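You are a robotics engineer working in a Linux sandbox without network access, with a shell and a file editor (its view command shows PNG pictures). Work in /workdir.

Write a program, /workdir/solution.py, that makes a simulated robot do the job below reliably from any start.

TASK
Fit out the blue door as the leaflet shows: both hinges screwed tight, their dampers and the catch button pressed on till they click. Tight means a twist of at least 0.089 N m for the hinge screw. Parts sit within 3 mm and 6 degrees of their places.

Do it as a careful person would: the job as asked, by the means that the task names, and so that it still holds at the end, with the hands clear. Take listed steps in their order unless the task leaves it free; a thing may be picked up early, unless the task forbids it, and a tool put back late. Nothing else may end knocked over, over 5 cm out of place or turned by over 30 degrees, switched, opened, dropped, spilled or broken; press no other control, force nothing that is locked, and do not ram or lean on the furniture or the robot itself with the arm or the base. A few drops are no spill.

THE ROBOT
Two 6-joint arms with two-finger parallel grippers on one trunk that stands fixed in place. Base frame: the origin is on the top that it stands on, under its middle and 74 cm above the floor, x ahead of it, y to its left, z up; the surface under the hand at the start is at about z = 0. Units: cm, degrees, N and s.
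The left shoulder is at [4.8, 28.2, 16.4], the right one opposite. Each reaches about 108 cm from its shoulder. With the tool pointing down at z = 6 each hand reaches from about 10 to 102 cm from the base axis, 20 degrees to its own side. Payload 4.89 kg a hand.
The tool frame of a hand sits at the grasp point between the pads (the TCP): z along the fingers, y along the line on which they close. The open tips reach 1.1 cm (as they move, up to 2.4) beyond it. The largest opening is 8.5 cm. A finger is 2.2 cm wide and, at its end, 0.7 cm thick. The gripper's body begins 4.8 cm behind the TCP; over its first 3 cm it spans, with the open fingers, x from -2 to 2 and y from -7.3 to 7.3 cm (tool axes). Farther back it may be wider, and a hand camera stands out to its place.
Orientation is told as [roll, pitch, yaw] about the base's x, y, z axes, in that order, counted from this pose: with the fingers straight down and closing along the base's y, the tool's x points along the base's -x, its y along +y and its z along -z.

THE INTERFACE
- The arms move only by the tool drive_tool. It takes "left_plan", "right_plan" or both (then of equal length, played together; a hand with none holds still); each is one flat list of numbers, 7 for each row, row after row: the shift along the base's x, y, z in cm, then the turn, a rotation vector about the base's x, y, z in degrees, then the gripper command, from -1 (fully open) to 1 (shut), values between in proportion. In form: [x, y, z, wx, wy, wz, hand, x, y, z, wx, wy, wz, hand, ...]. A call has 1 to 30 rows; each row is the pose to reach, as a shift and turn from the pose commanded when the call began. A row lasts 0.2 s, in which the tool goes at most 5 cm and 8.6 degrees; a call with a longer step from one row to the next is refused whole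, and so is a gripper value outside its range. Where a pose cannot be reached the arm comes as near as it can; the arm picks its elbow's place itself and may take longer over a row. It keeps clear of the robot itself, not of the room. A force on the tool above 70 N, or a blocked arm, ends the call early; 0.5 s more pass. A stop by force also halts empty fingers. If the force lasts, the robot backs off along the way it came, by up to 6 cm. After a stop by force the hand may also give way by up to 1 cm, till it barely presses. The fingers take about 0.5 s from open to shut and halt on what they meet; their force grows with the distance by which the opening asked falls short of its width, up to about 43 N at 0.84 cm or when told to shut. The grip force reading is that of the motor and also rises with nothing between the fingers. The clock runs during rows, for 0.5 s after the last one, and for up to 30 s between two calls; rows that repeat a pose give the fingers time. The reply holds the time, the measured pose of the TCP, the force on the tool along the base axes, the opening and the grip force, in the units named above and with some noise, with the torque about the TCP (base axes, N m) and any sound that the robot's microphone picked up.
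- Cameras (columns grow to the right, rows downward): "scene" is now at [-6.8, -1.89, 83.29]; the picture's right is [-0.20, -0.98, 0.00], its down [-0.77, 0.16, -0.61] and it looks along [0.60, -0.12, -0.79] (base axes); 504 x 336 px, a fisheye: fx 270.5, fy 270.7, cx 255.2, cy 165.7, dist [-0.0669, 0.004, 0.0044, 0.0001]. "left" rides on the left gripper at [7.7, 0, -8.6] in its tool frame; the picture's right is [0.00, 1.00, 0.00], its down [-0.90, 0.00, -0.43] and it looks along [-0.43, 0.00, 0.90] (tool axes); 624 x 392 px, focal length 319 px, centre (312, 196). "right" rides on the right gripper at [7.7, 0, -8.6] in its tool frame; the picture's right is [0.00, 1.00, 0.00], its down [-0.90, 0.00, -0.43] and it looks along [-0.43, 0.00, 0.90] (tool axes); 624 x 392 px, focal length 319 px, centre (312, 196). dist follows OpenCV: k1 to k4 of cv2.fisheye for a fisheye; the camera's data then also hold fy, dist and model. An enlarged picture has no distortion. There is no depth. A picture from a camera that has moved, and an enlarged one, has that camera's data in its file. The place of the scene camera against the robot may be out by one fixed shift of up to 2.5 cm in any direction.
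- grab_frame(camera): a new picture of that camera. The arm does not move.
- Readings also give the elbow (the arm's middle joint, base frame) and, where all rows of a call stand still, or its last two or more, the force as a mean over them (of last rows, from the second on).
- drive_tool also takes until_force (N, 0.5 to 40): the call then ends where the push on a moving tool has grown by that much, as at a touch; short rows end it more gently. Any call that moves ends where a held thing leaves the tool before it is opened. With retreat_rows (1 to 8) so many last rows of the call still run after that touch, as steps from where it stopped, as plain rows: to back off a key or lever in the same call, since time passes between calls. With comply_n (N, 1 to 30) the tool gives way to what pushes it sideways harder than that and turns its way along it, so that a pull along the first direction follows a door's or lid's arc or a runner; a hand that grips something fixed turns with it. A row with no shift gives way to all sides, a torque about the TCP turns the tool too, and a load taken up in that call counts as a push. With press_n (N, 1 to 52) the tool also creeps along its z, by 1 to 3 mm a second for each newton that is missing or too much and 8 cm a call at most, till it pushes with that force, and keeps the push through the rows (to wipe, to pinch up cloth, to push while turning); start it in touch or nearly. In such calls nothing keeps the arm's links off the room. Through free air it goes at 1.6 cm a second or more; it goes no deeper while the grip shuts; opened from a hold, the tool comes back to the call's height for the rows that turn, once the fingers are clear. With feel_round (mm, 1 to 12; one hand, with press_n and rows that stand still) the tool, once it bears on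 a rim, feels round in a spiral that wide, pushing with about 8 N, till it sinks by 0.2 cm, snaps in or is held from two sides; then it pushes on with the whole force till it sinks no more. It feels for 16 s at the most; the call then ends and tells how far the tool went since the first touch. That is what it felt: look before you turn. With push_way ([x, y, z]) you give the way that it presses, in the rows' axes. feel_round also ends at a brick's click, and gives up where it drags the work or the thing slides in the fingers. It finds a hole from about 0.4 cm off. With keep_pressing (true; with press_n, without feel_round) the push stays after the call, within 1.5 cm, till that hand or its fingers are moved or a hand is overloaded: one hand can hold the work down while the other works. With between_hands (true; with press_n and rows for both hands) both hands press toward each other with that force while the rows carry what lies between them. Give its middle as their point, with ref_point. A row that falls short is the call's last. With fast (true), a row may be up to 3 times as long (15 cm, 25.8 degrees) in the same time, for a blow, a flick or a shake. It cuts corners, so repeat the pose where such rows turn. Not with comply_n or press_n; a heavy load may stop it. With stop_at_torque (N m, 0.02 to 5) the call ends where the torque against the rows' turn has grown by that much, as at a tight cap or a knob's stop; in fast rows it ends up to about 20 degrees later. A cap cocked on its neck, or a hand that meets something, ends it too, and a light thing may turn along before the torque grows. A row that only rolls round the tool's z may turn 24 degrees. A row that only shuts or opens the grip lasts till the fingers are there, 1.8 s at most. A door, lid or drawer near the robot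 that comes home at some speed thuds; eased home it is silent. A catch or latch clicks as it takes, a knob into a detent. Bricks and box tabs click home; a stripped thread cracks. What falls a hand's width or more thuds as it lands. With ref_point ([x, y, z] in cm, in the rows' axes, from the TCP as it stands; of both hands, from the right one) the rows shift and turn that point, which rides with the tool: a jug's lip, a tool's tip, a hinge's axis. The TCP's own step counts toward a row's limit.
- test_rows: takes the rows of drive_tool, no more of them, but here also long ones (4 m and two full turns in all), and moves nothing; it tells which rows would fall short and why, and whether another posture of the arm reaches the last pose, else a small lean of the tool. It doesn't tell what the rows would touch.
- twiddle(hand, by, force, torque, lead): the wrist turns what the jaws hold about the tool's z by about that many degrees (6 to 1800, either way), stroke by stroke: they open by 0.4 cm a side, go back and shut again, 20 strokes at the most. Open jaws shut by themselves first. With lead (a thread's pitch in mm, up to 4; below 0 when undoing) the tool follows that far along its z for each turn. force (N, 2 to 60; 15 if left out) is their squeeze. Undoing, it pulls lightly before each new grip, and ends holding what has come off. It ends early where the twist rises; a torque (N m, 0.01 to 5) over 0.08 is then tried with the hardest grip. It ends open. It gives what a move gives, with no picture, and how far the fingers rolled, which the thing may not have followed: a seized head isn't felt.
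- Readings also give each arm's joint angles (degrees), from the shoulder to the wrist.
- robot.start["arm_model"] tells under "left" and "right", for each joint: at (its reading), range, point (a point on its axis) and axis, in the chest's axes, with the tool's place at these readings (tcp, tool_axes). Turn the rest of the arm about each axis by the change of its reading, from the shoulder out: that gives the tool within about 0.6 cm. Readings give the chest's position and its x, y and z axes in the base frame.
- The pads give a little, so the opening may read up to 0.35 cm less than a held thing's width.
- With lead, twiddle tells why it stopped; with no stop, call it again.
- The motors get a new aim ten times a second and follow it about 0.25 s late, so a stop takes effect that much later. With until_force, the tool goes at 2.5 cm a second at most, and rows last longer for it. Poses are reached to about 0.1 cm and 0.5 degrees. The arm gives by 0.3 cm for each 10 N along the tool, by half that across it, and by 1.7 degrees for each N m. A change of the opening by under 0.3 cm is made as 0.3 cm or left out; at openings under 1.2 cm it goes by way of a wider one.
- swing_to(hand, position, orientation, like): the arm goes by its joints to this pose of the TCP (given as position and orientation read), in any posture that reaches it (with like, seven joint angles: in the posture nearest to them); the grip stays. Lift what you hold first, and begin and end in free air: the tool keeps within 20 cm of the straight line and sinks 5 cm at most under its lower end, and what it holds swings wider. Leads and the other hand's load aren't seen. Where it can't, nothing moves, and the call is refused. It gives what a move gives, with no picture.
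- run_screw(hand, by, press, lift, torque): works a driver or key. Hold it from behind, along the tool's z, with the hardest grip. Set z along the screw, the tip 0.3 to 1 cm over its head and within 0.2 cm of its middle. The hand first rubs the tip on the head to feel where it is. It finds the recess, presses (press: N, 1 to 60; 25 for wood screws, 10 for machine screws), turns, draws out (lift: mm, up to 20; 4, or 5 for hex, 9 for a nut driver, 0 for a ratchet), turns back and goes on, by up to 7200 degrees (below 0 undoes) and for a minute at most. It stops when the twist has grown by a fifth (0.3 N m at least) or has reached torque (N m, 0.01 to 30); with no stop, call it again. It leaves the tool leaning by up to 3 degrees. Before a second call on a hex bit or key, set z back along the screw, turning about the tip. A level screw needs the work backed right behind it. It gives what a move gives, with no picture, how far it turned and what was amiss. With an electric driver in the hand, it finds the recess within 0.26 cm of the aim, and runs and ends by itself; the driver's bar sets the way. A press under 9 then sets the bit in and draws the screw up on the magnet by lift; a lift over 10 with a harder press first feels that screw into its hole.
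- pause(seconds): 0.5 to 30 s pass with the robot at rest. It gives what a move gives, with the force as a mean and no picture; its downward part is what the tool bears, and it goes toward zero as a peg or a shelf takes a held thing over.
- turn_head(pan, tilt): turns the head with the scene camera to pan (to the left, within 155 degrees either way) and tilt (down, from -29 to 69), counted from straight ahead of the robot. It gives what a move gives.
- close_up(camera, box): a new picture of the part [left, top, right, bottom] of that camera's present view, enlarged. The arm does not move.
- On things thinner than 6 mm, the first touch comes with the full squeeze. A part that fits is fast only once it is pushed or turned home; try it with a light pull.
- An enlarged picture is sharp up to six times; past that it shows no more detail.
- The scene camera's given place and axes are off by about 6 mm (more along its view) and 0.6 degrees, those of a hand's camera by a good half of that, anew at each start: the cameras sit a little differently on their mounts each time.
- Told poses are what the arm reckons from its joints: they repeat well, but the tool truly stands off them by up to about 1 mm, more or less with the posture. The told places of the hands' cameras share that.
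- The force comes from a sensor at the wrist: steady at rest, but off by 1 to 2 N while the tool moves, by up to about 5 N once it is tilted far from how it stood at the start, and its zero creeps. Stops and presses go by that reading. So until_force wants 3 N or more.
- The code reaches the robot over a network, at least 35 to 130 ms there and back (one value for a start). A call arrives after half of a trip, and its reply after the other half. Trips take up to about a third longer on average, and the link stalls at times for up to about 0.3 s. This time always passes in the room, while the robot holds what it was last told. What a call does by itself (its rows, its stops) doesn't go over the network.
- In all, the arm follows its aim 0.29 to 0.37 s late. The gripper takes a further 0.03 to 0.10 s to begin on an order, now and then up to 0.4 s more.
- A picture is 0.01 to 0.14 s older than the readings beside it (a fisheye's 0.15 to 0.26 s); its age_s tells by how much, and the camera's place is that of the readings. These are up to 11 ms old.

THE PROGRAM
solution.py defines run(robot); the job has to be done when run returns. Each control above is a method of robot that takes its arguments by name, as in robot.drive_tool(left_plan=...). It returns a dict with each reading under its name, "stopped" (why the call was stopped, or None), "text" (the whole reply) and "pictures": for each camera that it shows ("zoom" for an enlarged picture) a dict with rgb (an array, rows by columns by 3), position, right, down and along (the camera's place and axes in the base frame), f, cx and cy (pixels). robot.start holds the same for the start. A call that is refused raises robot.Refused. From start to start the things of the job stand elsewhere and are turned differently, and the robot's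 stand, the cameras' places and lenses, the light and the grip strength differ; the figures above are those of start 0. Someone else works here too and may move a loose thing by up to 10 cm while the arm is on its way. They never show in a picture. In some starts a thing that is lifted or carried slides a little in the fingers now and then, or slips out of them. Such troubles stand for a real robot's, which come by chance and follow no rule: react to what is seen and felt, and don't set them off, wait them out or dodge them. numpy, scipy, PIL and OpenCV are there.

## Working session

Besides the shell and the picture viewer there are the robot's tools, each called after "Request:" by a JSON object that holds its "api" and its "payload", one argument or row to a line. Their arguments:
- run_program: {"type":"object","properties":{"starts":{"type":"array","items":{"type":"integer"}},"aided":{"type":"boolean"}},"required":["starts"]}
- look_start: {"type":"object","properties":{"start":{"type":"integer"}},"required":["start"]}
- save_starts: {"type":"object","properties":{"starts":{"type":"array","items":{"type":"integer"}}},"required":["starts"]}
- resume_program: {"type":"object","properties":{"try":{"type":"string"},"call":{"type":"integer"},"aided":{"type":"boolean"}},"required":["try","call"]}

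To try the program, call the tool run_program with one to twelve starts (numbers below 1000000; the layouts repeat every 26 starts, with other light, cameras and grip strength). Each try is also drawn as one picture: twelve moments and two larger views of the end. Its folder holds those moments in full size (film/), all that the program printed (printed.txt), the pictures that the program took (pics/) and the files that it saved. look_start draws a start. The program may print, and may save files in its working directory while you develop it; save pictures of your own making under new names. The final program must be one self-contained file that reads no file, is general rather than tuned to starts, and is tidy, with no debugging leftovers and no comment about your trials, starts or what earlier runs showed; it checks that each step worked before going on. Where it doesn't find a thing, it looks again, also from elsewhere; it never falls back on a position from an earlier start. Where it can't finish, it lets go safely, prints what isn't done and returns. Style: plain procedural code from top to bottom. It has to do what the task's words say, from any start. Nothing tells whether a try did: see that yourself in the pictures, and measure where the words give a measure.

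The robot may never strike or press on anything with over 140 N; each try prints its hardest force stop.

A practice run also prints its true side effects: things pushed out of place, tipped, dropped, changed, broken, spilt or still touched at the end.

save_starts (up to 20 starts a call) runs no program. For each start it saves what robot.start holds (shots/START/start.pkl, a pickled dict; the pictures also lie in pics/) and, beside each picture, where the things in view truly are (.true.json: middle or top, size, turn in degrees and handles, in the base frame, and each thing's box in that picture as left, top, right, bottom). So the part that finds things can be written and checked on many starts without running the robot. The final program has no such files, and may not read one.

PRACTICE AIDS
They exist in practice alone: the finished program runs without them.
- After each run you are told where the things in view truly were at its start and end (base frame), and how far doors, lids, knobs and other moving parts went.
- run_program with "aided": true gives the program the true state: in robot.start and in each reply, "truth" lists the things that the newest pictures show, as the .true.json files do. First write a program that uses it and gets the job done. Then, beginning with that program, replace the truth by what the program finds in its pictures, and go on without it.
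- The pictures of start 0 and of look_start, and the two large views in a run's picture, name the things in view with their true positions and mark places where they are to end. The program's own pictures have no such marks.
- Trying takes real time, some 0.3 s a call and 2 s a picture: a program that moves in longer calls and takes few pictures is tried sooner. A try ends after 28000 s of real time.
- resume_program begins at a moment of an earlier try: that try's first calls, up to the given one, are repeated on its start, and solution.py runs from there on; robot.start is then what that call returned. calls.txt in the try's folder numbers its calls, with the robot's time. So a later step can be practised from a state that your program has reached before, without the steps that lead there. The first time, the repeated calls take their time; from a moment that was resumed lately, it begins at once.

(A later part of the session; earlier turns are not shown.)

Request:
{"api": "run_program", "payload": {
  "starts": [209,210,212,213,215,216,218,220,221,222,223,224]
}}

```text
start 209: the program ran to its end; ended at 2046 s after 1238 calls; force stops 0; side effects: none; picture: runs/060_start209/film.png
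truly, at the start (base frame, cm): top-box door middle [36.5, -6.8, 0.9], turned -90.0 degrees; concealed hinge middle [21.4, 30.2, 1.7], turned 41.0 degrees; concealed hinge middle [28.0, 17.0, 1.9], turned 78.0 degrees; hinge screw middle [43.7, -24.2, 1.2], turned 156.0 degrees; hinge screw middle [45.0, -32.8, 1.8], turned -90.0 degrees; hinge screw middle [52.8, -19.7, 0.3], turned -6.0 degrees; hinge screw middle [42.7, -40.3, 1.2], turned -105.0 degrees; soft-close damper middle [40.8, 24.3, 1.9], turned -73.0 degrees; soft-close damper middle [39.5, 16.9, 1.9], turned 111.0 degrees; catch button middle [42.2, -30.4, 1.9], turned -177.0 degrees; hinge leaflet middle [62.7, 30.4, 13.3], turned -89.0 degrees; screw parts board middle [36.0, -34.5, 1.0], turned -90.0 degrees; stubby screwdriver middle [30.0, -36.0, 2.6], turned -90.0 degrees; hinge parts board middle [33.9, 25.4, 1.1], turned -93.0 degrees
truly, at the end (base frame, cm): top-box door middle [36.7, -6.8, 0.9], turned -90.0 degrees; concealed hinge middle [49.2, 1.8, 2.1], turned -90.0 degrees; concealed hinge middle [49.2, -15.2, 2.1], turned -90.0 degrees; hinge screw middle [45.9, -17.9, 1.6], turned -90.0 degrees; hinge screw middle [45.9, 4.3, 1.6], turned -124.0 degrees; hinge screw middle [45.9, -0.9, 1.6], turned -90.0 degrees; hinge screw middle [45.9, -12.7, 1.6], turned 128.0 degrees; soft-close damper middle [50.5, 1.8, 3.7], turned -90.0 degrees; soft-close damper middle [50.5, -15.2, 3.7], turned -90.0 degrees; catch button middle [27.5, -6.7, 1.8], turned 96.0 degrees; stubby screwdriver middle [30.0, -36.0, 2.6], turned -90.0 degrees; screw parts board middle [36.0, -34.5, 1.0], turned -90.0 degrees; hinge leaflet middle [62.7, 30.4, 13.3], turned -89.0 degrees
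hinge done 296.8
hinge done 435.3
screw done 531.5
screw done 600.4
screw done 671.5
screw done 731.8
tightening done 976.7
tightening done 1217.5
tightening done 1456.8
tightening done 1702.4
damper done 1801.6
damper done 1946.7
button done 2041.5
The door is fitted out.

start 210: the program ran to its end; ended at 2084 s after 1201 calls; force stops 0; side effects: none; picture: runs/060_start210/film.png
truly, at the start (base frame, cm): top-box door middle [31.9, -4.3, 0.9], turned -92.0 degrees; concealed hinge middle [25.8, 30.7, 2.2], turned -102.0 degrees; concealed hinge middle [31.4, 20.1, 2.4], turned -90.0 degrees; hinge screw middle [60.6, -29.3, 0.3], turned -57.0 degrees; soft-close damper middle [51.0, 20.0, 1.2], turned 148.0 degrees; soft-close damper middle [39.9, 15.4, 1.9], turned 123.0 degrees; hinge leaflet middle [63.0, 36.0, 13.3], turned -90.0 degrees; hinge parts board middle [36.1, 25.0, 1.1], turned -90.0 degrees; screw parts board middle [32.3, -38.9, 1.0], turned -109.0 degrees; stubby screwdriver middle [26.1, -38.4, 2.6], turned -109.0 degrees
truly, at the end (base frame, cm): top-box door middle [31.9, -4.3, 0.9], turned -92.0 degrees; concealed hinge middle [44.1, -13.3, 2.1], turned -92.0 degrees; concealed hinge middle [44.7, 3.6, 2.1], turned -92.0 degrees; hinge screw middle [40.6, -15.8, 1.6], turned -55.0 degrees; hinge screw middle [41.3, 1.2, 1.6], turned -21.0 degrees; hinge screw middle [40.9, -10.6, 1.6], turned 128.0 degrees; soft-close damper middle [45.4, -13.4, 3.7], turned -92.0 degrees; soft-close damper middle [46.0, 3.6, 3.7], turned -92.0 degrees; catch button middle [22.7, -4.0, 1.8], turned 81.0 degrees; stubby screwdriver middle [26.1, -38.4, 2.6], turned -109.0 degrees; screw parts board middle [32.3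, -38.9, 1.0], turned -109.0 degrees; hinge leaflet middle [63.0, 36.0, 13.3], turned -90.0 degrees
hinge done 296.2
hinge done 360.5
screw done 461.1
screw done 526.7
screw done 663.0
screw done 765.0
tightening done 1028.6
tightening done 1269.5
tightening done 1516.5
tightening done 1744.9
damper done 1825.9
damper done 1988.6
button done 2079.4
The door is fitted out.

start 212: the program ran to its end; ended at 2072 s after 1212 calls; force stops 0; side effects: none; picture: runs/060_start212/film.png
truly, at the start (base frame, cm): top-box door middle [28.6, -0.1, 0.9], turned -91.0 degrees; concealed hinge middle [24.1, 21.8, 2.1], turned -72.0 degrees; soft-close damper middle [39.8, 30.2, 1.9], turned 50.0 degrees; soft-close damper middle [35.2, 23.6, 1.9], turned -13.0 degrees; hinge leaflet middle [57.9, 41.4, 13.3], turned -90.0 degrees; screw parts board middle [31.0, -29.5, 1.0], turned -90.0 degrees; hinge parts board middle [31.5, 29.1, 1.1], turned -90.0 degrees
truly, at the end (base frame, cm): top-box door middle [28.7, -0.3, 0.9], turned -92.0 degrees; concealed hinge middle [40.9, -9.2, 2.1], turned -91.0 degrees; concealed hinge middle [41.4, 7.8, 2.1], turned -92.0 degrees; hinge screw middle [38.0, 5.3, 1.6], turned -63.0 degrees; hinge screw middle [37.7, -6.5, 1.6], turned 154.0 degrees; hinge screw middle [37.5, -11.7, 1.6], turned 124.0 degrees; soft-close damper middle [42.7, 7.8, 3.7], turned -92.0 degrees; soft-close damper middle [42.2, -9.2, 3.7], turned -91.0 degrees; catch button middle [19.5, -0.1, 1.8], turned 144.0 degrees; hinge leaflet middle [57.9, 41.4, 13.3], turned -90.0 degrees; stubby screwdriver middle [25.0, -31.0, 2.6], turned -90.0 degrees; screw parts board middle [31.0, -29.5, 1.0], turned -90.0 degrees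; hinge parts board middle [31.5, 29.1, 1.1], turned -90.0 degrees
hinge done 291.1
hinge done 425.9
screw done 518.8
screw done 592.9
screw done 721.0
screw done 880.3
tightening done 1119.2
tightening done 1333.2
tightening done 1570.1
tightening done 1809.6
damper done 1884.7
damper done 1960.8
button done 2067.0
The door is fitted out.

start 213: the program ran to its end; ended at 1991 s after 1289 calls; force stops 0; side effects: none; picture: runs/060_start213/film.png
truly, at the start (base frame, cm): top-box door middle [36.0, 5.0, 0.9], turned -90.0 degrees; concealed hinge middle [31.2, 27.5, 1.9], turned -35.0 degrees; hinge screw middle [52.9, -22.6, 0.3], turned 12.0 degrees; soft-close damper middle [43.5, 35.7, 1.9], turned 123.0 degrees; soft-close damper middle [45.3, 25.4, 1.9], turned 17.0 degrees; hinge leaflet middle [61.7, 44.2, 13.3], turned -88.0 degrees; screw parts board middle [36.0, -24.5, 1.0], turned -90.0 degrees; hinge parts board middle [36.0, 34.5, 1.1], turned -90.0 degrees; stubby screwdriver middle [30.0, -26.0, 2.6], turned -90.0 degrees
truly, at the end (base frame, cm): top-box door middle [36.1, 5.0, 0.9], turned -90.0 degrees; concealed hinge middle [48.6, 13.5, 2.1], turned -90.0 degrees; concealed hinge middle [48.6, -3.5, 2.1], turned -90.0 degrees; hinge screw middle [45.3, -0.9, 1.6], turned 127.0 degrees; hinge screw middle [45.3, -6.1, 1.6], turned -90.0 degrees; soft-close damper middle [50.0, -3.5, 3.7], turned -90.0 degrees; soft-close damper middle [49.9, 13.5, 3.7], turned -90.0 degrees; catch button middle [26.9, 5.0, 1.8], turned 66.0 degrees; hinge leaflet middle [61.7, 44.2, 13.3], turned -88.0 degrees; hinge parts board middle [36.0, 34.5, 1.1], turned -90.0 degrees; stubby screwdriver middle [30.0, -26.0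, 2.6], turned -90.0 degrees
hinge done 286.8
hinge done 337.4
screw done 419.4
screw done 478.4
screw done 591.9
screw done 722.1
tightening done 974.7
tightening done 1219.9
tightening done 1483.4
tightening done 1752.0
damper done 1829.2
damper done 1897.4
button done 1985.9
The door is fitted out.

start 215: the program ran to its end; ended at 1961 s after 1166 calls; force stops 0; side effects: none; picture: runs/060_start215/film.png
truly, at the start (base frame, cm): top-box door middle [31.0, 0.0, 0.9], turned -90.0 degrees; concealed hinge middle [26.5, 36.1, 2.1], turned 100.0 degrees; concealed hinge middle [25.2, 26.3, 2.4], turned -93.0 degrees; soft-close damper middle [42.7, 32.7, 1.9], turned 160.0 degrees; soft-close damper middle [29.1, 19.4, 1.4], turned -93.0 degrees; hinge leaflet middle [55.8, 41.5, 13.3], turned -90.0 degrees; hinge parts board middle [30.2, 30.8, 1.1], turned -93.0 degrees; screw parts board middle [31.0, -29.5, 1.0], turned -90.0 degrees; stubby screwdriver middle [25.0, -31.0, 2.6], turned -90.0 degrees
truly, at the end (base frame, cm): top-box door middle [31.1, 0.0, 0.9], turned -90.0 degrees; concealed hinge middle [43.5, 8.5, 2.1], turned -90.0 degrees; concealed hinge middle [43.7, -8.6, 2.1], turned -90.0 degrees; hinge screw middle [40.4, -11.1, 1.6], turned -58.0 degrees; hinge screw middle [40.3, -5.9, 1.6], turned 130.0 degrees; soft-close damper middle [44.9, 8.5, 3.7], turned -90.0 degrees; soft-close damper middle [45.0, -8.6, 3.7], turned -91.0 degrees; catch button middle [21.9, -0.1, 1.8], turned 157.0 degrees; hinge leaflet middle [55.8, 41.5, 13.3], turned -90.0 degrees; stubby screwdriver middle [24.9, -31.3, 2.6], turned -91.0 degrees; hinge parts board middle [30.2, 30.8, 1.1], turned -93.0 degrees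; screw parts board middle [30.9, -29.9, 1.0], turned -91.0 degrees
hinge done 260.1
hinge done 308.7
screw done 399.1
screw done 467.5
screw done 584.9
screw done 690.6
tightening done 966.9
tightening done 1226.1
tightening done 1474.9
tightening done 1723.4
damper done 1794.2
damper done 1863.5
button done 1956.6
The door is fitted out.

start 216: the program ran to its end; ended at 2265 s after 1326 calls; force stops 0; side effects: none; picture: runs/060_start216/film.png
truly, at the start (base frame, cm): top-box door middle [36.0, 0.0, 0.9], turned -90.0 degrees; concealed hinge middle [19.4, 35.2, 1.2], turned 112.0 degrees; concealed hinge middle [30.5, 22.0, 1.9], turned 126.0 degrees; hinge screw middle [47.7, -33.9, 1.2], turned 7.0 degrees; soft-close damper middle [48.9, 18.1, 1.4], turned -77.0 degrees; soft-close damper middle [41.7, 19.6, 1.9], turned -65.0 degrees; hinge parts board middle [35.8, 29.7, 1.1], turned -93.0 degrees; hinge leaflet middle [63.1, 43.7, 13.3], turned -90.0 degrees; screw parts board middle [36.0, -29.5, 1.0], turned -90.0 degrees; stubby screwdriver middle [30.0, -31.0, 2.6], turned -90.0 degrees
truly, at the end (base frame, cm): top-box door middle [36.1, -0.2, 0.9], turned -90.0 degrees; concealed hinge middle [48.6, 8.2, 2.1], turned -90.0 degrees; concealed hinge middle [48.6, -8.8, 2.1], turned -90.0 degrees; hinge screw middle [45.3, -6.2, 1.6], turned -141.0 degrees; hinge screw middle [45.2, -11.4, 1.6], turned 10.0 degrees; hinge screw middle [45.3, 5.6, 1.6], turned -54.0 degrees; soft-close damper middle [49.9, 8.2, 3.7], turned -91.0 degrees; soft-close damper middle [49.9, -8.8, 3.7], turned -90.0 degrees; catch button middle [26.9, -0.2, 1.8], turned 5.0 degrees; hinge leaflet middle [63.1, 43.7, 13.3],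 turned -90.0 degrees; stubby screwdriver middle [30.0, -31.0, 2.6], turned -90.0 degrees; hinge parts board middle [35.8, 29.7, 1.1], turned -93.0 degrees; screw parts board middle [36.0, -29.5, 1.0], turned -90.0 degrees
hinge done 332.6
hinge done 387.4
screw done 553.9
screw done 678.6
screw done 812.7
screw done 1010.0
tightening done 1244.4
tightening done 1516.1
tightening done 1764.3
tightening done 2006.2
damper done 2085.7
damper done 2160.0
button done 2259.8
The door is fitted out.

start 218: the program ran to its end; ended at 2198 s after 1272 calls; force stops 0; side effects: none; picture: runs/060_start218/film.png
truly, at the start (base frame, cm): top-box door middle [34.6, -5.9, 0.9], turned -87.0 degrees; concealed hinge middle [32.1, 38.6, 1.2], turned 15.0 degrees; concealed hinge middle [30.3, 17.1, 2.0], turned 29.0 degrees; hinge screw middle [54.6, -19.8, 0.3], turned 66.0 degrees; soft-close damper middle [38.9, 26.9, 1.9], turned -143.0 degrees; soft-close damper middle [40.0, 18.1, 1.9], turned 48.0 degrees; hinge leaflet middle [61.4, 32.8, 13.3], turned -88.0 degrees; hinge parts board middle [36.0, 24.5, 1.1], turned -90.0 degrees; screw parts board middle [36.0, -34.5, 1.0], turned -90.0 degrees; stubby screwdriver middle [30.0, -36.0, 2.6], turned -90.0 degrees
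truly, at the end (base frame, cm): top-box door middle [34.7, -5.8, 0.9], turned -86.0 degrees; concealed hinge middle [46.5, 3.6, 2.1], turned -86.0 degrees; concealed hinge middle [47.7, -13.3, 2.1], turned -85.0 degrees; hinge screw middle [44.2, -11.0, 1.6], turned 167.0 degrees; hinge screw middle [43.1, 6.0, 1.6], turned 163.0 degrees; hinge screw middle [44.6, -16.2, 1.6], turned -46.0 degrees; soft-close damper middle [49.0, -13.2, 3.7], turned -85.0 degrees; soft-close damper middle [47.8, 3.7, 3.7], turned -85.0 degrees; catch button middle [25.5, -6.4, 1.8], turned 4.0 degrees; stubby screwdriver middle [30.0, -36.0, 2.6], turned -90.0 degrees; screw parts board middle [36.0, -34.5, 1.0], turned -90.0 degrees; hinge leaflet middle [61.4, 32.8, 13.3], turned -88.0 degrees
hinge done 326.1
hinge done 380.4
screw done 552.8
screw done 677.0
screw done 801.3
screw done 901.8
tightening done 1153.0
tightening done 1406.7
tightening done 1662.7
tightening done 1892.6
damper done 1972.2
damper done 2097.2
button done 2193.6
The door is fitted out.

start 220: the program ran to its end; ended at 2162 s after 1394 calls; force stops 0; side effects: none; picture: runs/060_start220/film.png
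truly, at the start (base frame, cm): top-box door middle [31.0, 0.0, 0.9], turned -90.0 degrees; concealed hinge middle [27.6, 37.3, 1.9], turned 44.0 degrees; concealed hinge middle [34.2, 23.8, 1.9], turned 118.0 degrees; hinge screw middle [50.9, -28.0, 0.3], turned -39.0 degrees; soft-close damper middle [44.7, 31.5, 1.4], turned -7.0 degrees; soft-close damper middle [23.1, 17.7, 1.0], turned -87.0 degrees; hinge leaflet middle [57.9, 39.8, 13.3], turned -92.0 degrees; screw parts board middle [30.0, -32.9, 1.0], turned -98.0 degrees; hinge parts board middle [30.7, 30.7, 1.1], turned -88.0 degrees
truly, at the end (base frame, cm): top-box door middle [31.1, -0.2, 0.9], turned -90.0 degrees; concealed hinge middle [43.6, -8.7, 2.1], turned -89.0 degrees; concealed hinge middle [43.5, 8.2, 2.1], turned -90.0 degrees; hinge screw middle [40.3, -6.1, 1.6], turned 140.0 degrees; hinge screw middle [40.2, -11.3, 1.6], turned -16.0 degrees; hinge screw middle [40.3, 5.7, 1.6], turned -64.0 degrees; soft-close damper middle [44.9, -8.7, 3.7], turned -90.0 degrees; soft-close damper middle [44.9, 8.2, 3.7], turned -90.0 degrees; catch button middle [21.9, -0.2, 1.8], turned -75.0 degrees; hinge leaflet middle [57.9, 39.8, 13.3], turned -92.0 degrees; stubby screwdriver middle [23.8, -33.6, 2.6], turned -98.0 degrees; screw parts board middle [30.0, -32.9, 1.0], turned -98.0 degrees; hinge parts board middle [30.7, 30.7, 1.1], turned -88.0 degrees
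hinge done 310.2
hinge done 367.5
screw done 520.8
screw done 585.7
screw done 645.3
screw done 818.6
tightening done 1117.6
tightening done 1326.3
tightening done 1570.2
tightening done 1794.9
damper done 1863.5
damper done 1987.7
button done 2157.3
The door is fitted out.

start 221: the program ran to its end; ended at 2085 s after 1229 calls; force stops 0; side effects: none; picture: runs/060_start221/film.png
truly, at the start (base frame, cm): top-box door middle [31.2, 9.9, 0.9], turned -91.0 degrees; concealed hinge middle [24.6, 32.6, 2.0], turned 40.0 degrees; hinge screw middle [54.8, -4.0, 0.3], turned 24.0 degrees; soft-close damper middle [42.7, 35.2, 1.9], turned 20.0 degrees; soft-close damper middle [35.3, 31.9, 1.9], turned 64.0 degrees; hinge leaflet middle [58.3, 52.6, 13.3], turned -89.0 degrees; screw parts board middle [31.0, -19.5, 1.0], turned -90.0 degrees; stubby screwdriver middle [25.0, -21.0, 2.6], turned -90.0 degrees
truly, at the end (base frame, cm): top-box door middle [31.3, 10.1, 0.9], turned -91.0 degrees; concealed hinge middle [44.0, 18.3, 2.1], turned -91.0 degrees; concealed hinge middle [43.6, 1.3, 2.1], turned -91.0 degrees; soft-close damper middle [45.3, 18.3, 3.7], turned -90.0 degrees; soft-close damper middle [44.9, 1.3, 3.7], turned -91.0 degrees; catch button middle [22.1, 10.3, 1.8], turned -73.0 degrees; hinge leaflet middle [58.3, 52.6, 13.3], turned -89.0 degrees; hinge parts board middle [30.2, 39.0, 1.1], turned -95.0 degrees
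hinge done 287.8
hinge done 340.0
screw done 507.8
screw done 582.1
screw done 718.5
screw done 831.0
tightening done 1099.1
tightening done 1346.6
tightening done 1583.9
tightening done 1823.3
damper done 1909.8
damper done 1989.3
button done 2080.4
The door is fitted out.

start 222: the program ran to its end; ended at 2110 s after 1172 calls; force stops 0; side effects: none; picture: runs/060_start222/film.png
truly, at the start (base frame, cm): top-box door middle [36.1, 5.5, 0.9], turned -88.0 degrees; concealed hinge middle [30.5, 29.6, 2.4], turned -83.0 degrees; hinge screw middle [47.7, -17.1, 1.2], turned -18.0 degrees; soft-close damper middle [38.5, 36.7, 1.9], turned -76.0 degrees; soft-close damper middle [45.3, 26.5, 1.9], turned 180.0 degrees; hinge leaflet middle [61.3, 41.4, 13.3], turned -88.0 degrees; screw parts board middle [36.0, -24.5, 1.0], turned -90.0 degrees; stubby screwdriver middle [30.0, -26.0, 2.6], turned -90.0 degrees; hinge parts board middle [34.7, 35.0, 1.1], turned -83.0 degrees
truly, at the end (base frame, cm): top-box door middle [35.8, 5.5, 0.9], turned -88.0 degrees; concealed hinge middle [48.6, -2.5, 2.1], turned -87.0 degrees; concealed hinge middle [48.0, 14.4, 2.1], turned -88.0 degrees; hinge screw middle [45.2, -0.1, 1.6], turned -119.0 degrees; hinge screw middle [45.4, -5.3, 1.6], turned -96.0 degrees; soft-close damper middle [49.3, 14.5, 3.7], turned -87.0 degrees; soft-close damper middle [49.9, -2.4, 3.7], turned -87.0 degrees; catch button middle [26.6, 5.2, 1.8], turned 12.0 degrees; hinge leaflet middle [61.3, 41.4, 13.3], turned -88.0 degrees; hinge parts board middle [34.7, 35.0, 1.1], turned -83.0 degrees; stubby screwdriver middle [30.0, -26.0, 2.6], turned -90.0 degrees
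hinge done 337.4
hinge done 487.9
screw done 663.2
screw done 735.2
screw done 812.9
screw done 867.8
tightening done 1107.9
tightening done 1357.5
tightening done 1624.8
tightening done 1875.4
damper done 1946.2
damper done 2016.6
button done 2104.3
The door is fitted out.

start 223: the program ran to its end; ended at 1756 s after 1055 calls; force stops 0; side effects: none; picture: runs/060_start223/film.png
truly, at the start (base frame, cm): top-box door middle [31.0, 0.0, 0.9], turned -90.0 degrees; concealed hinge middle [26.5, 37.5, 2.2], turned 114.0 degrees; concealed hinge middle [25.6, 27.5, 2.4], turned -92.0 degrees; hinge screw middle [55.4, -19.7, 0.3], turned 169.0 degrees; soft-close damper middle [35.5, 33.3, 1.9], turned -78.0 degrees; soft-close damper middle [35.6, 20.5, 1.8], turned 146.0 degrees; hinge leaflet middle [57.1, 43.9, 13.3], turned -87.0 degrees; hinge parts board middle [30.6, 32.1, 1.1], turned -92.0 degrees; screw parts board middle [31.3, -31.0, 1.0], turned -91.0 degrees; stubby screwdriver middle [25.3, -32.4, 2.6], turned -91.0 degrees
truly, at the end (base frame, cm): top-box door middle [30.6, -0.1, 0.9], turned -90.0 degrees; concealed hinge middle [43.1, 8.3, 2.1], turned -90.0 degrees; concealed hinge middle [43.1, -8.8, 2.1], turned -91.0 degrees; hinge screw middle [39.8, -11.2, 1.6], turned -51.0 degrees; hinge screw middle [39.8, -6.0, 1.6], turned 129.0 degrees; soft-close damper middle [44.4, -8.8, 3.7], turned -91.0 degrees; soft-close damper middle [44.4, 8.3, 3.7], turned -90.0 degrees; catch button middle [21.4, -0.1, 1.8], turned 152.0 degrees; hinge leaflet middle [57.1, 43.9, 13.3], turned -87.0 degrees; stubby screwdriver middle [25.3, -32.4, 2.6], turned -91.0 degrees; hinge parts board middle [30.6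, 32.1, 1.1], turned -92.0 degrees; screw parts board middle [31.3, -31.0, 1.0], turned -91.0 degrees
hinge done 252.0
hinge done 301.2
screw done 383.2
screw done 443.1
screw done 504.8
screw done 556.6
tightening done 823.3
tightening done 1044.2
tightening done 1284.8
tightening done 1499.3
damper done 1581.4
damper done 1649.9
button done 1751.3
The door is fitted out.

start 224: the program ran to its end; ended at 2048 s after 1159 calls; force stops 0; side effects: none; picture: runs/060_start224/film.png
truly, at the start (base frame, cm): top-box door middle [30.8, -6.0, 0.9], turned -92.0 degrees; concealed hinge middle [29.6, 34.4, 1.2], turned 148.0 degrees; concealed hinge middle [24.5, 17.3, 1.9], turned -40.0 degrees; hinge screw middle [36.4, -25.9, 1.2], turned 66.0 degrees; hinge screw middle [45.0, -26.6, 0.8], turned -43.0 degrees; soft-close damper middle [42.5, 21.9, 1.9], turned -36.0 degrees; soft-close damper middle [37.2, 13.6, 1.9], turned -133.0 degrees; screw parts board middle [31.0, -34.5, 1.0], turned -90.0 degrees; stubby screwdriver middle [25.0, -36.0, 2.6], turned -90.0 degrees; hinge leaflet middle [56.4, 34.3, 13.3], turned -92.0 degrees
truly, at the end (base frame, cm): top-box door middle [30.8, -6.1, 0.9], turned -91.0 degrees; concealed hinge middle [43.5, 2.1, 2.1], turned -91.0 degrees; concealed hinge middle [43.1, -14.9, 2.1], turned -91.0 degrees; hinge screw middle [39.8, -12.2, 1.6], turned -122.0 degrees; hinge screw middle [39.7, -17.4, 1.6], turned -26.0 degrees; soft-close damper middle [44.8, 2.1, 3.7], turned -91.0 degrees; soft-close damper middle [44.4, -14.9, 3.7], turned -92.0 degrees; catch button middle [21.6, -5.9, 1.8], turned 123.0 degrees; hinge leaflet middle [56.4, 34.3, 13.3], turned -92.0 degrees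; stubby screwdriver middle [25.0, -36.0, 2.6], turned -90.0 degrees; screw parts board middle [31.0, -34.5, 1.0], turned -90.0 degrees
hinge done 278.3
hinge done 330.8
screw done 504.9
screw done 574.5
screw done 641.9
screw done 781.1
tightening done 1013.2
tightening done 1259.7
tightening done 1521.2
tightening done 1780.0
damper done 1857.8
damper done 1932.4
button done 2043.7
The door is fitted out.
```

```bash
cd /workdir; cmp solution.py dev/sol_058.py && echo same; for t in runs/060_start*; do echo -n "$t noreach $(grep -c NOREACH $t/log.txt) refused $(grep -c REFUSED $t/log.txt) thud $(grep -ci thud $t/log.txt) crack $(grep -ci crack $t/log.txt): "; grep -E "SETBACK|SLIPPED" $t/log.txt | cut -c1-80 | tr '\n' ';'; echo; done; cat dev/tz.py | head -30
```

```text
same
runs/060_start209 noreach 0 refused 0 thud 0 crack 0: SLIPPED OUT;SETBACK take;
runs/060_start210 noreach 0 refused 0 thud 0 crack 0: 
runs/060_start212 noreach 5 refused 0 thud 0 crack 0: SETBACK take;SETBACK set_in;
runs/060_start213 noreach 33 refused 0 thud 0 crack 0: 
runs/060_start215 noreach 0 refused 0 thud 0 crack 0: 
runs/060_start216 noreach 0 refused 0 thud 0 crack 0: SLIPPED OUT;
runs/060_start218 noreach 0 refused 0 thud 0 crack 0: 
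runs/060_start220 noreach 0 refused 0 thud 0 crack 0: SETBACK take;
runs/060_start221 noreach 28 refused 0 thud 0 crack 0: 
runs/060_start222 noreach 0 refused 0 thud 0 crack 0: SETBACK set_in;SETBACK set_in;
runs/060_start223 noreach 0 refused 0 thud 0 crack 0: 
runs/060_start224 noreach 0 refused 0 thud 0 crack 0: SETBACK take;
import sys,re,glob,numpy as np
rec=[]
for r in sys.argv[1:]:
    groups=[];last=None
    for l in open('/workdir/runs/%s/log.txt'%r):
        m=re.match(r'(\d+) (\w+) (\w) t \S+ n (\d+) (.*?)p \[(.*?)\] o \[(.*?)\] F \[(.*?)\] Tq \[(.*?)\] w (\S+) g (\S+) J.*?\|(.*)',l)
        if m:
            q=dict(c=int(m[1]),tag=m[2],h=m[3],n=int(m[4]),opt=m[5],z=float(m[6].split()[2]),yaw=float(m[7].split(',')[2]),w=float(m[10]),g=float(m[11]),stop='stopped in' in m[12],fz=float(m[8].split(',')[2]),hard='passed its limit' in m[12])
            if q['tag']=='tighten' and groups: groups[-1][2].append(q)
            last=q
        if l.startswith('flange'): groups.append((last['z'],float(l.split()[1]),[]))
    out=[]
    for zt,fl,rows in groups:
        if not rows: continue
        s=''
        for i,q in enumerate(rows):
            if i and q['g']>10 and rows[i-1]['g']<10:
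                p=rows[i-1]; nx=rows[i+1] if i+1<len(rows) else q
                kind='miss' if q['w']<.5 else 'off' if nx['w']<.5 else 'hard' if nx['hard'] else 'ok'
                rec.append((p['z']-zt,q['z']-p['z'],nx['z']-p['z'],kind,len(s)))
                s+={'miss':'M','off':'O','hard':'H'}.get(kind) or ('(%d)'%abs((nx['yaw']-q['yaw']+180)%360-180) if 'torque' in nx['opt'] else '.')
        out.append('%s%s/%d'%(rows[0]['h'],s,len(rows)))
    print(r[4:],' '.join(out))
for lo in np.arange(0,.14,.01):
    ks=[x for x in rec if lo-1e-6<=x[0]<lo+.01-1e-6]
    if ks: print('%.2f'%lo,{k:[x[3] for x in ks].count(k) for k in sorted(set(x[3] for x in ks))},'ride>.035: %d'%sum(x[1]>.035 for x in ks),'end',np.percentile([x[2] for x in ks if x[3]=='ok'],[0,50,100]).round(2))
```

View /workdir/runs/060_start221/film.png

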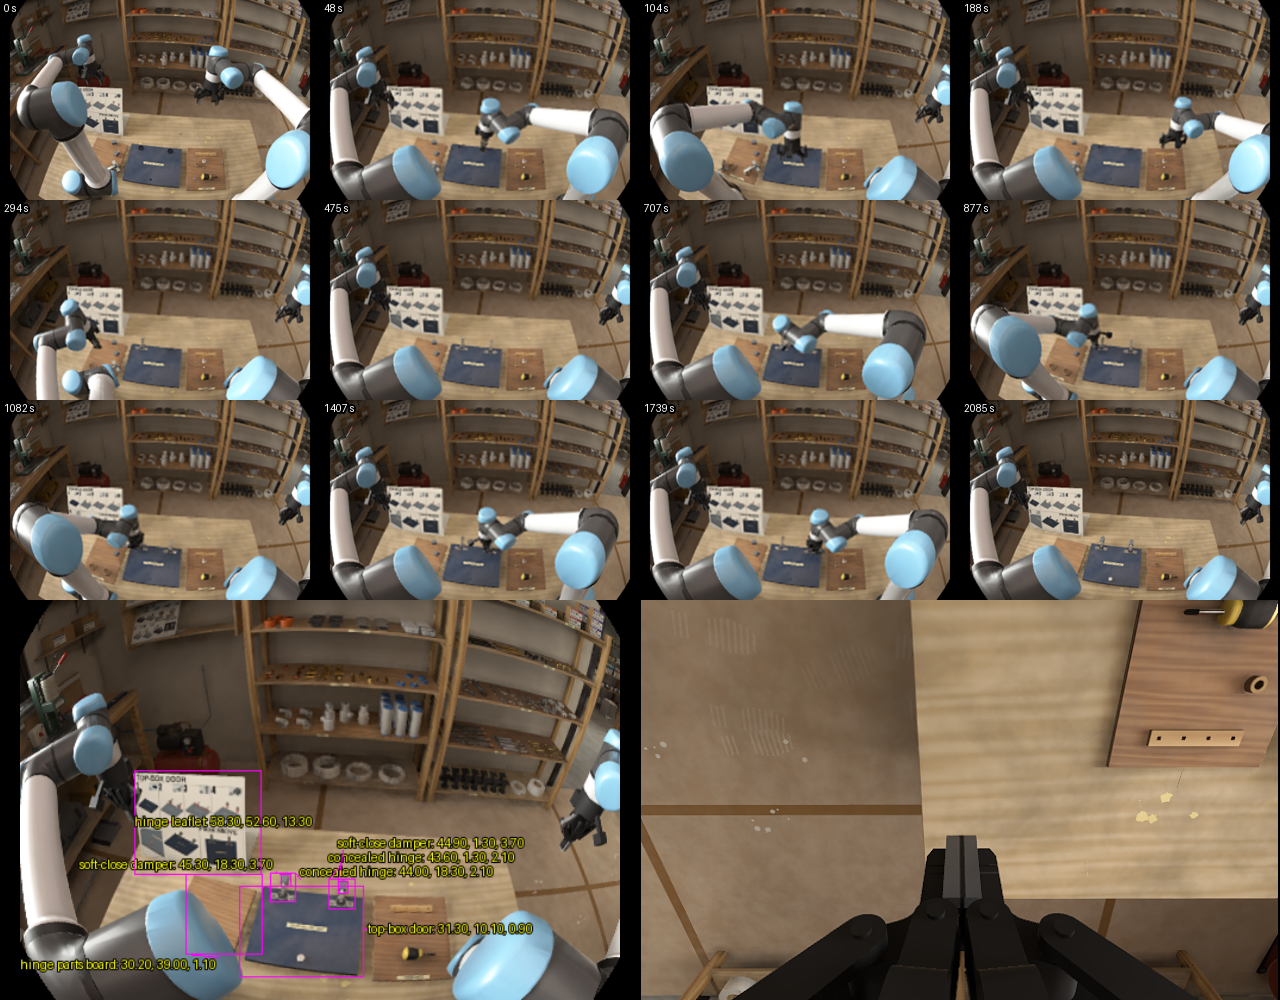

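```bash
cd /workdir && python3 dev/tz.py $(cd runs; ls -d 058_* 060_*) | cut -c1-200 | head -20; for t in 060_start222 060_start212; do echo $t; grep -n -B14 "SETBACK set_in" runs/$t/log.txt | sed -E 's/ F \[.*J/ J/; s/ +/ /g' | cut -c1-210 | head -32; done; ls runs/060_start221/pics | tail -5; ls runs/060_start221/pics | wc -l; ls runs/060_start221 | grep check_damper | tr '\n' ' '; df -h /workdir | tail -1
```

```text
start182 l.......(2)..../58 l......(10)..../54 r.........(10)..../70 r......(6)..../50
start185 l......(35)..../52 l.....(24)..../49 r......(1)..../56 r.......(1)..../66
start188 l.......(1)..../56 l.......(0)..../53 r........(0)..../62 r.......(5)..../56
start191 l.......(3)..../57 l.....(1)..../46 r.....(2)..../44 r......(3)..../53
start193 l.......(6)..../57 l.......(1)..../57 r......(8)..../61 r......(0)..../58
start200 l.......(12)..../55 l.......(5)..../59 r....(0)..../42 r..........(8)..../77
start209 l........(8)..../57 l.......(6)..../59 r.......(29)..../55 r........(9)..../60
start210 l........(5)..../65 l.......(0)...../59 r......(2)..../56 r.....(1)..../48
start212 l.....(1)..../52 l.....(1)..../44 r.......(0)..../54 r.......(1)..../60
start213 l.....(70)..(18)..../66 l..........(1)..../68 r........(0)..../72 r.......(6)..../73
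start215 l.......(4).O.../73 l........(2)..../72 r........(2)..../63 r.......(34)..../62
start216 l......(11)..../50 l.........(1)..../73 r.......(3)..../59 r......(0)..../57
start218 l.......(1)..../54 l......(1)..../62 r........(1)..../60 r......(2)..../52
start220 l.......(1)..../64 l...(5)...../38 r......(10)..../54 r.....(45)..../47
start221 l.......(69)..(0)..../68 l........(10)..../62 r......(2)..../51 r.......(1)..../60
start222 l.....(6)..../53 l.......(5)..../60 r...........(3)..../72 r......(15)...../60
start223 l.........(0)..../75 l......(1)..../54 r.......(1)..../59 r...(53)..../43
start224 l......(7)..../49 l......(0)..../63 r.......(2)..../63 r.......(1)..../65
0.04 {'ok': 172} ride>.035: 2 end [-0.05 -0.01  0.04]
0.05 {'ok': 120} ride>.035: 0 end [-0.05 -0.02  0.02]
060_start222
165- view 59 see_hinge
166-192 see_hinge l t 211.2 n 7 p [38.54 42.2 12.78] o [0.1, 34.1, 0.2] J [-17 3 0 119 89 100 -14] | 
167- view 60 see_hinge
168-located hinge [27.697 47.976 1.169] from [27.682 47.98 1.188] tilt 26.0 share 0.65
169-PLAN hinge {'cost': -1.52, 'contact': [-0.0, 0.0, 2.0], 'width': 1.4, 'opening': 2.4, 'up': [-0.22, 0.21, 0.95], 'rough': False, 'gap': 0.6, 'hand': 'left', 'direct': True} 21.0
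170-194 take_hinge l t 216.4 n 3 p [38.53 42.2 12.78] o [0.1, 34.1, 0.2] J [-17 3 0 119 89 100 -14] | 
171-196 take_hinge l t 220.8 n 18 p [32.56 46.27 9.19] o [16.4, 3.1, 119.3] J [-39 -16 0 140 107 90 80] | 
172-197 take_hinge l t 225.2 n 18 p [27.26 49.9 6.02] o [18.3, -9.3, -137.1] J [-73 -31 0 154 105 79 149] | 
173- view 61 take_hinge
174-hover [ 0.045 -0.045 0. ] 0.1 share 0.60
175-199 take_hinge l t 226.7 n 3 p [27.38 49.71 5.4 ] o [18.3, -9.3, -137.1] J [-73 -30 0 154 107 79 150] | 
176-200 take_hinge l t 231.0 n 18 {'until_force': 5} p [27.91 49.26 3.64] o [18.3, -9.3, -137.1] J [-71 -26 0 156 113 78 151] | 
177-201 take_hinge l t 232.5 n 3 p [27.91 49.27 3.64] o [18.3, -9.3, -137.1] J [-71 -26 0 156 113 78 151] | 
178-202 take_hinge l t 234.1 n 4 p [27.4 49.76 6.05] o [18.3, -9.3, -137.1] J [-73 -31 0 154 106 79 150] | 
179:SETBACK set_in
--
240-261 see_hinge l t 353.5 n 6 p [37.26 42.27 12.64] o [0.5, 36.6, -41.8] J [ -5 0 0 125 98 116 -41] | 
241- view 75 see_hinge
242-located hinge [27.327 48.464 1.143] from [27.2 48.513 1.17 ] tilt 21.0 share 0.67
243-PLAN hinge {'cost': -1.52, 'contact': [-0.0, -0.0, 2.0], 'width': 1.4, 'opening': 2.4, 'up': [-0.15, 0.14, 0.98], 'rough': False, 'gap': 0.6, 'hand': 'left', 'direct': True} 15.0
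244-263 take_hinge l t 358.3 n 3 p [37.25 42.26 12.64] o [0.5, 36.6, -41.8] J [ -5 0 0 125 98 116 -41] | 
245-265 take_hinge l t 361.9 n 14 p [33.78 44.96 10.41] o [20.5, 2.3, 51.8] J [-20 -13 0 138 112 106 33] | 
246-266 take_hinge l t 365.5 n 14 p [30.24 47.63 8.13] o [7.4, -4.2, 144.4] J [-43 -24 0 148 115 93 102] | 
247-267 take_hinge l t 369.0 n 14 p [27.31 49.98 6.19] o [12.2, -10.0, -136.5] J [-67 -30 0 153 109 83 157] | 
248- view 76 take_hinge
249-hover [0.08 0.004 0. ] 0.2 share 0.63
250-269 take_hinge l t 370.5 n 3 p [27.45 49.87 5.51] o [12.2, -10.0, -136.5] J [-67 -29 0 154 111 83 157] | 
251-270 take_hinge l t 374.8 n 18 {'until_force': 5} p [27.78 49.6 3.71] o [12.2, -10.0, -136.5] J [-66 -25 0 156 117 82 158] | 
252-271 take_hinge l t 376.3 n 3 p [27.78 49.6 3.71] o [12.2, -10.0, -136.0] J [-66 -25 0 156 117 82 158] | 
253-272 take_hinge l t 377.9 n 4 p [27.38 50.03 6.14] o [12.2, -10.0, -136.0] J [-67 -30 0 153 109 83 157] | 
254:SETBACK set_in
060_start212
422- view 127 take_screw
423-hover [0.026 0.021 0. ] 0.5 share 0.64
424-439 take_screw r t 635.6 n 3 p [ 43.28 -18.85 5.36] o [-0.3, 45.1, 113.3] J [ 36 20 0 124 132 134 -72] | 
425-440 take_screw r t 640.0 n 18 {'until_force': 5} p [ 43.16 -18.85 3.49] o [-0.3, 45.1, 113.3] J [ 36 23 0 124 135 134 -72] | 
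426-441 take_screw r t 641.5 n 3 p [ 43.16 -18.85 3.49] o [-0.3, 45.1, 113.3] J [ 36 23 0 124 135 134 -72] | 
427-442 take_screw r t 643.1 n 4 p [ 43.15 -18.87 5.93] o [-0.3, 45.1, 113.2] J [ 36 19 0 124 131 134 -72] | 
428-444 set_screw r t 646.4 n 12 p [ 40.89 -12.45 7.07] o [-37.1, -3.6, 35.9] J [ 42 16 0 126 141 127 7] | 
429-445 set_screw r t 649.6 n 12 p [38.99 -7.08 8.04] o [0.0, -33.7, -31.1] J [ 46 15 0 127 150 123 75] | 
430- view 128 set_screw
431- view 129 set_screw
432-wide [ 0.025 -0.059] yaw -0.90 share 0.94
433-track door [ 0.064 -0.075 0.047] [-0.01, 0.02] share 0.45
434- view 130 set_screw
435-load screw [-0.019 -0.025 -0. ] [-2.325 1.059 -2.129] share 0.72 plain 0.72
436:SETBACK set_in
936_zoom.png
939_zoom.json
939_zoom.png
940_zoom.json
940_zoom.png
442
v181_check_damper.pkl v182_check_damper.pkl v183_check_damper.pkl v184_check_damper.pkl v185_check_damper.pkl v186_check_damper.pkl v187_check_damper.pkl v188_check_damper.pkl v196_check_damper.pkl v197_check_damper.pkl v198_check_damper.pkl v199_check_damper.pkl v200_check_damper.pkl v201_check_damper.pkl v202_check_damper.pkl v203_check_damper.pkl /dev/vda        252G   13G   69G  16% /
```

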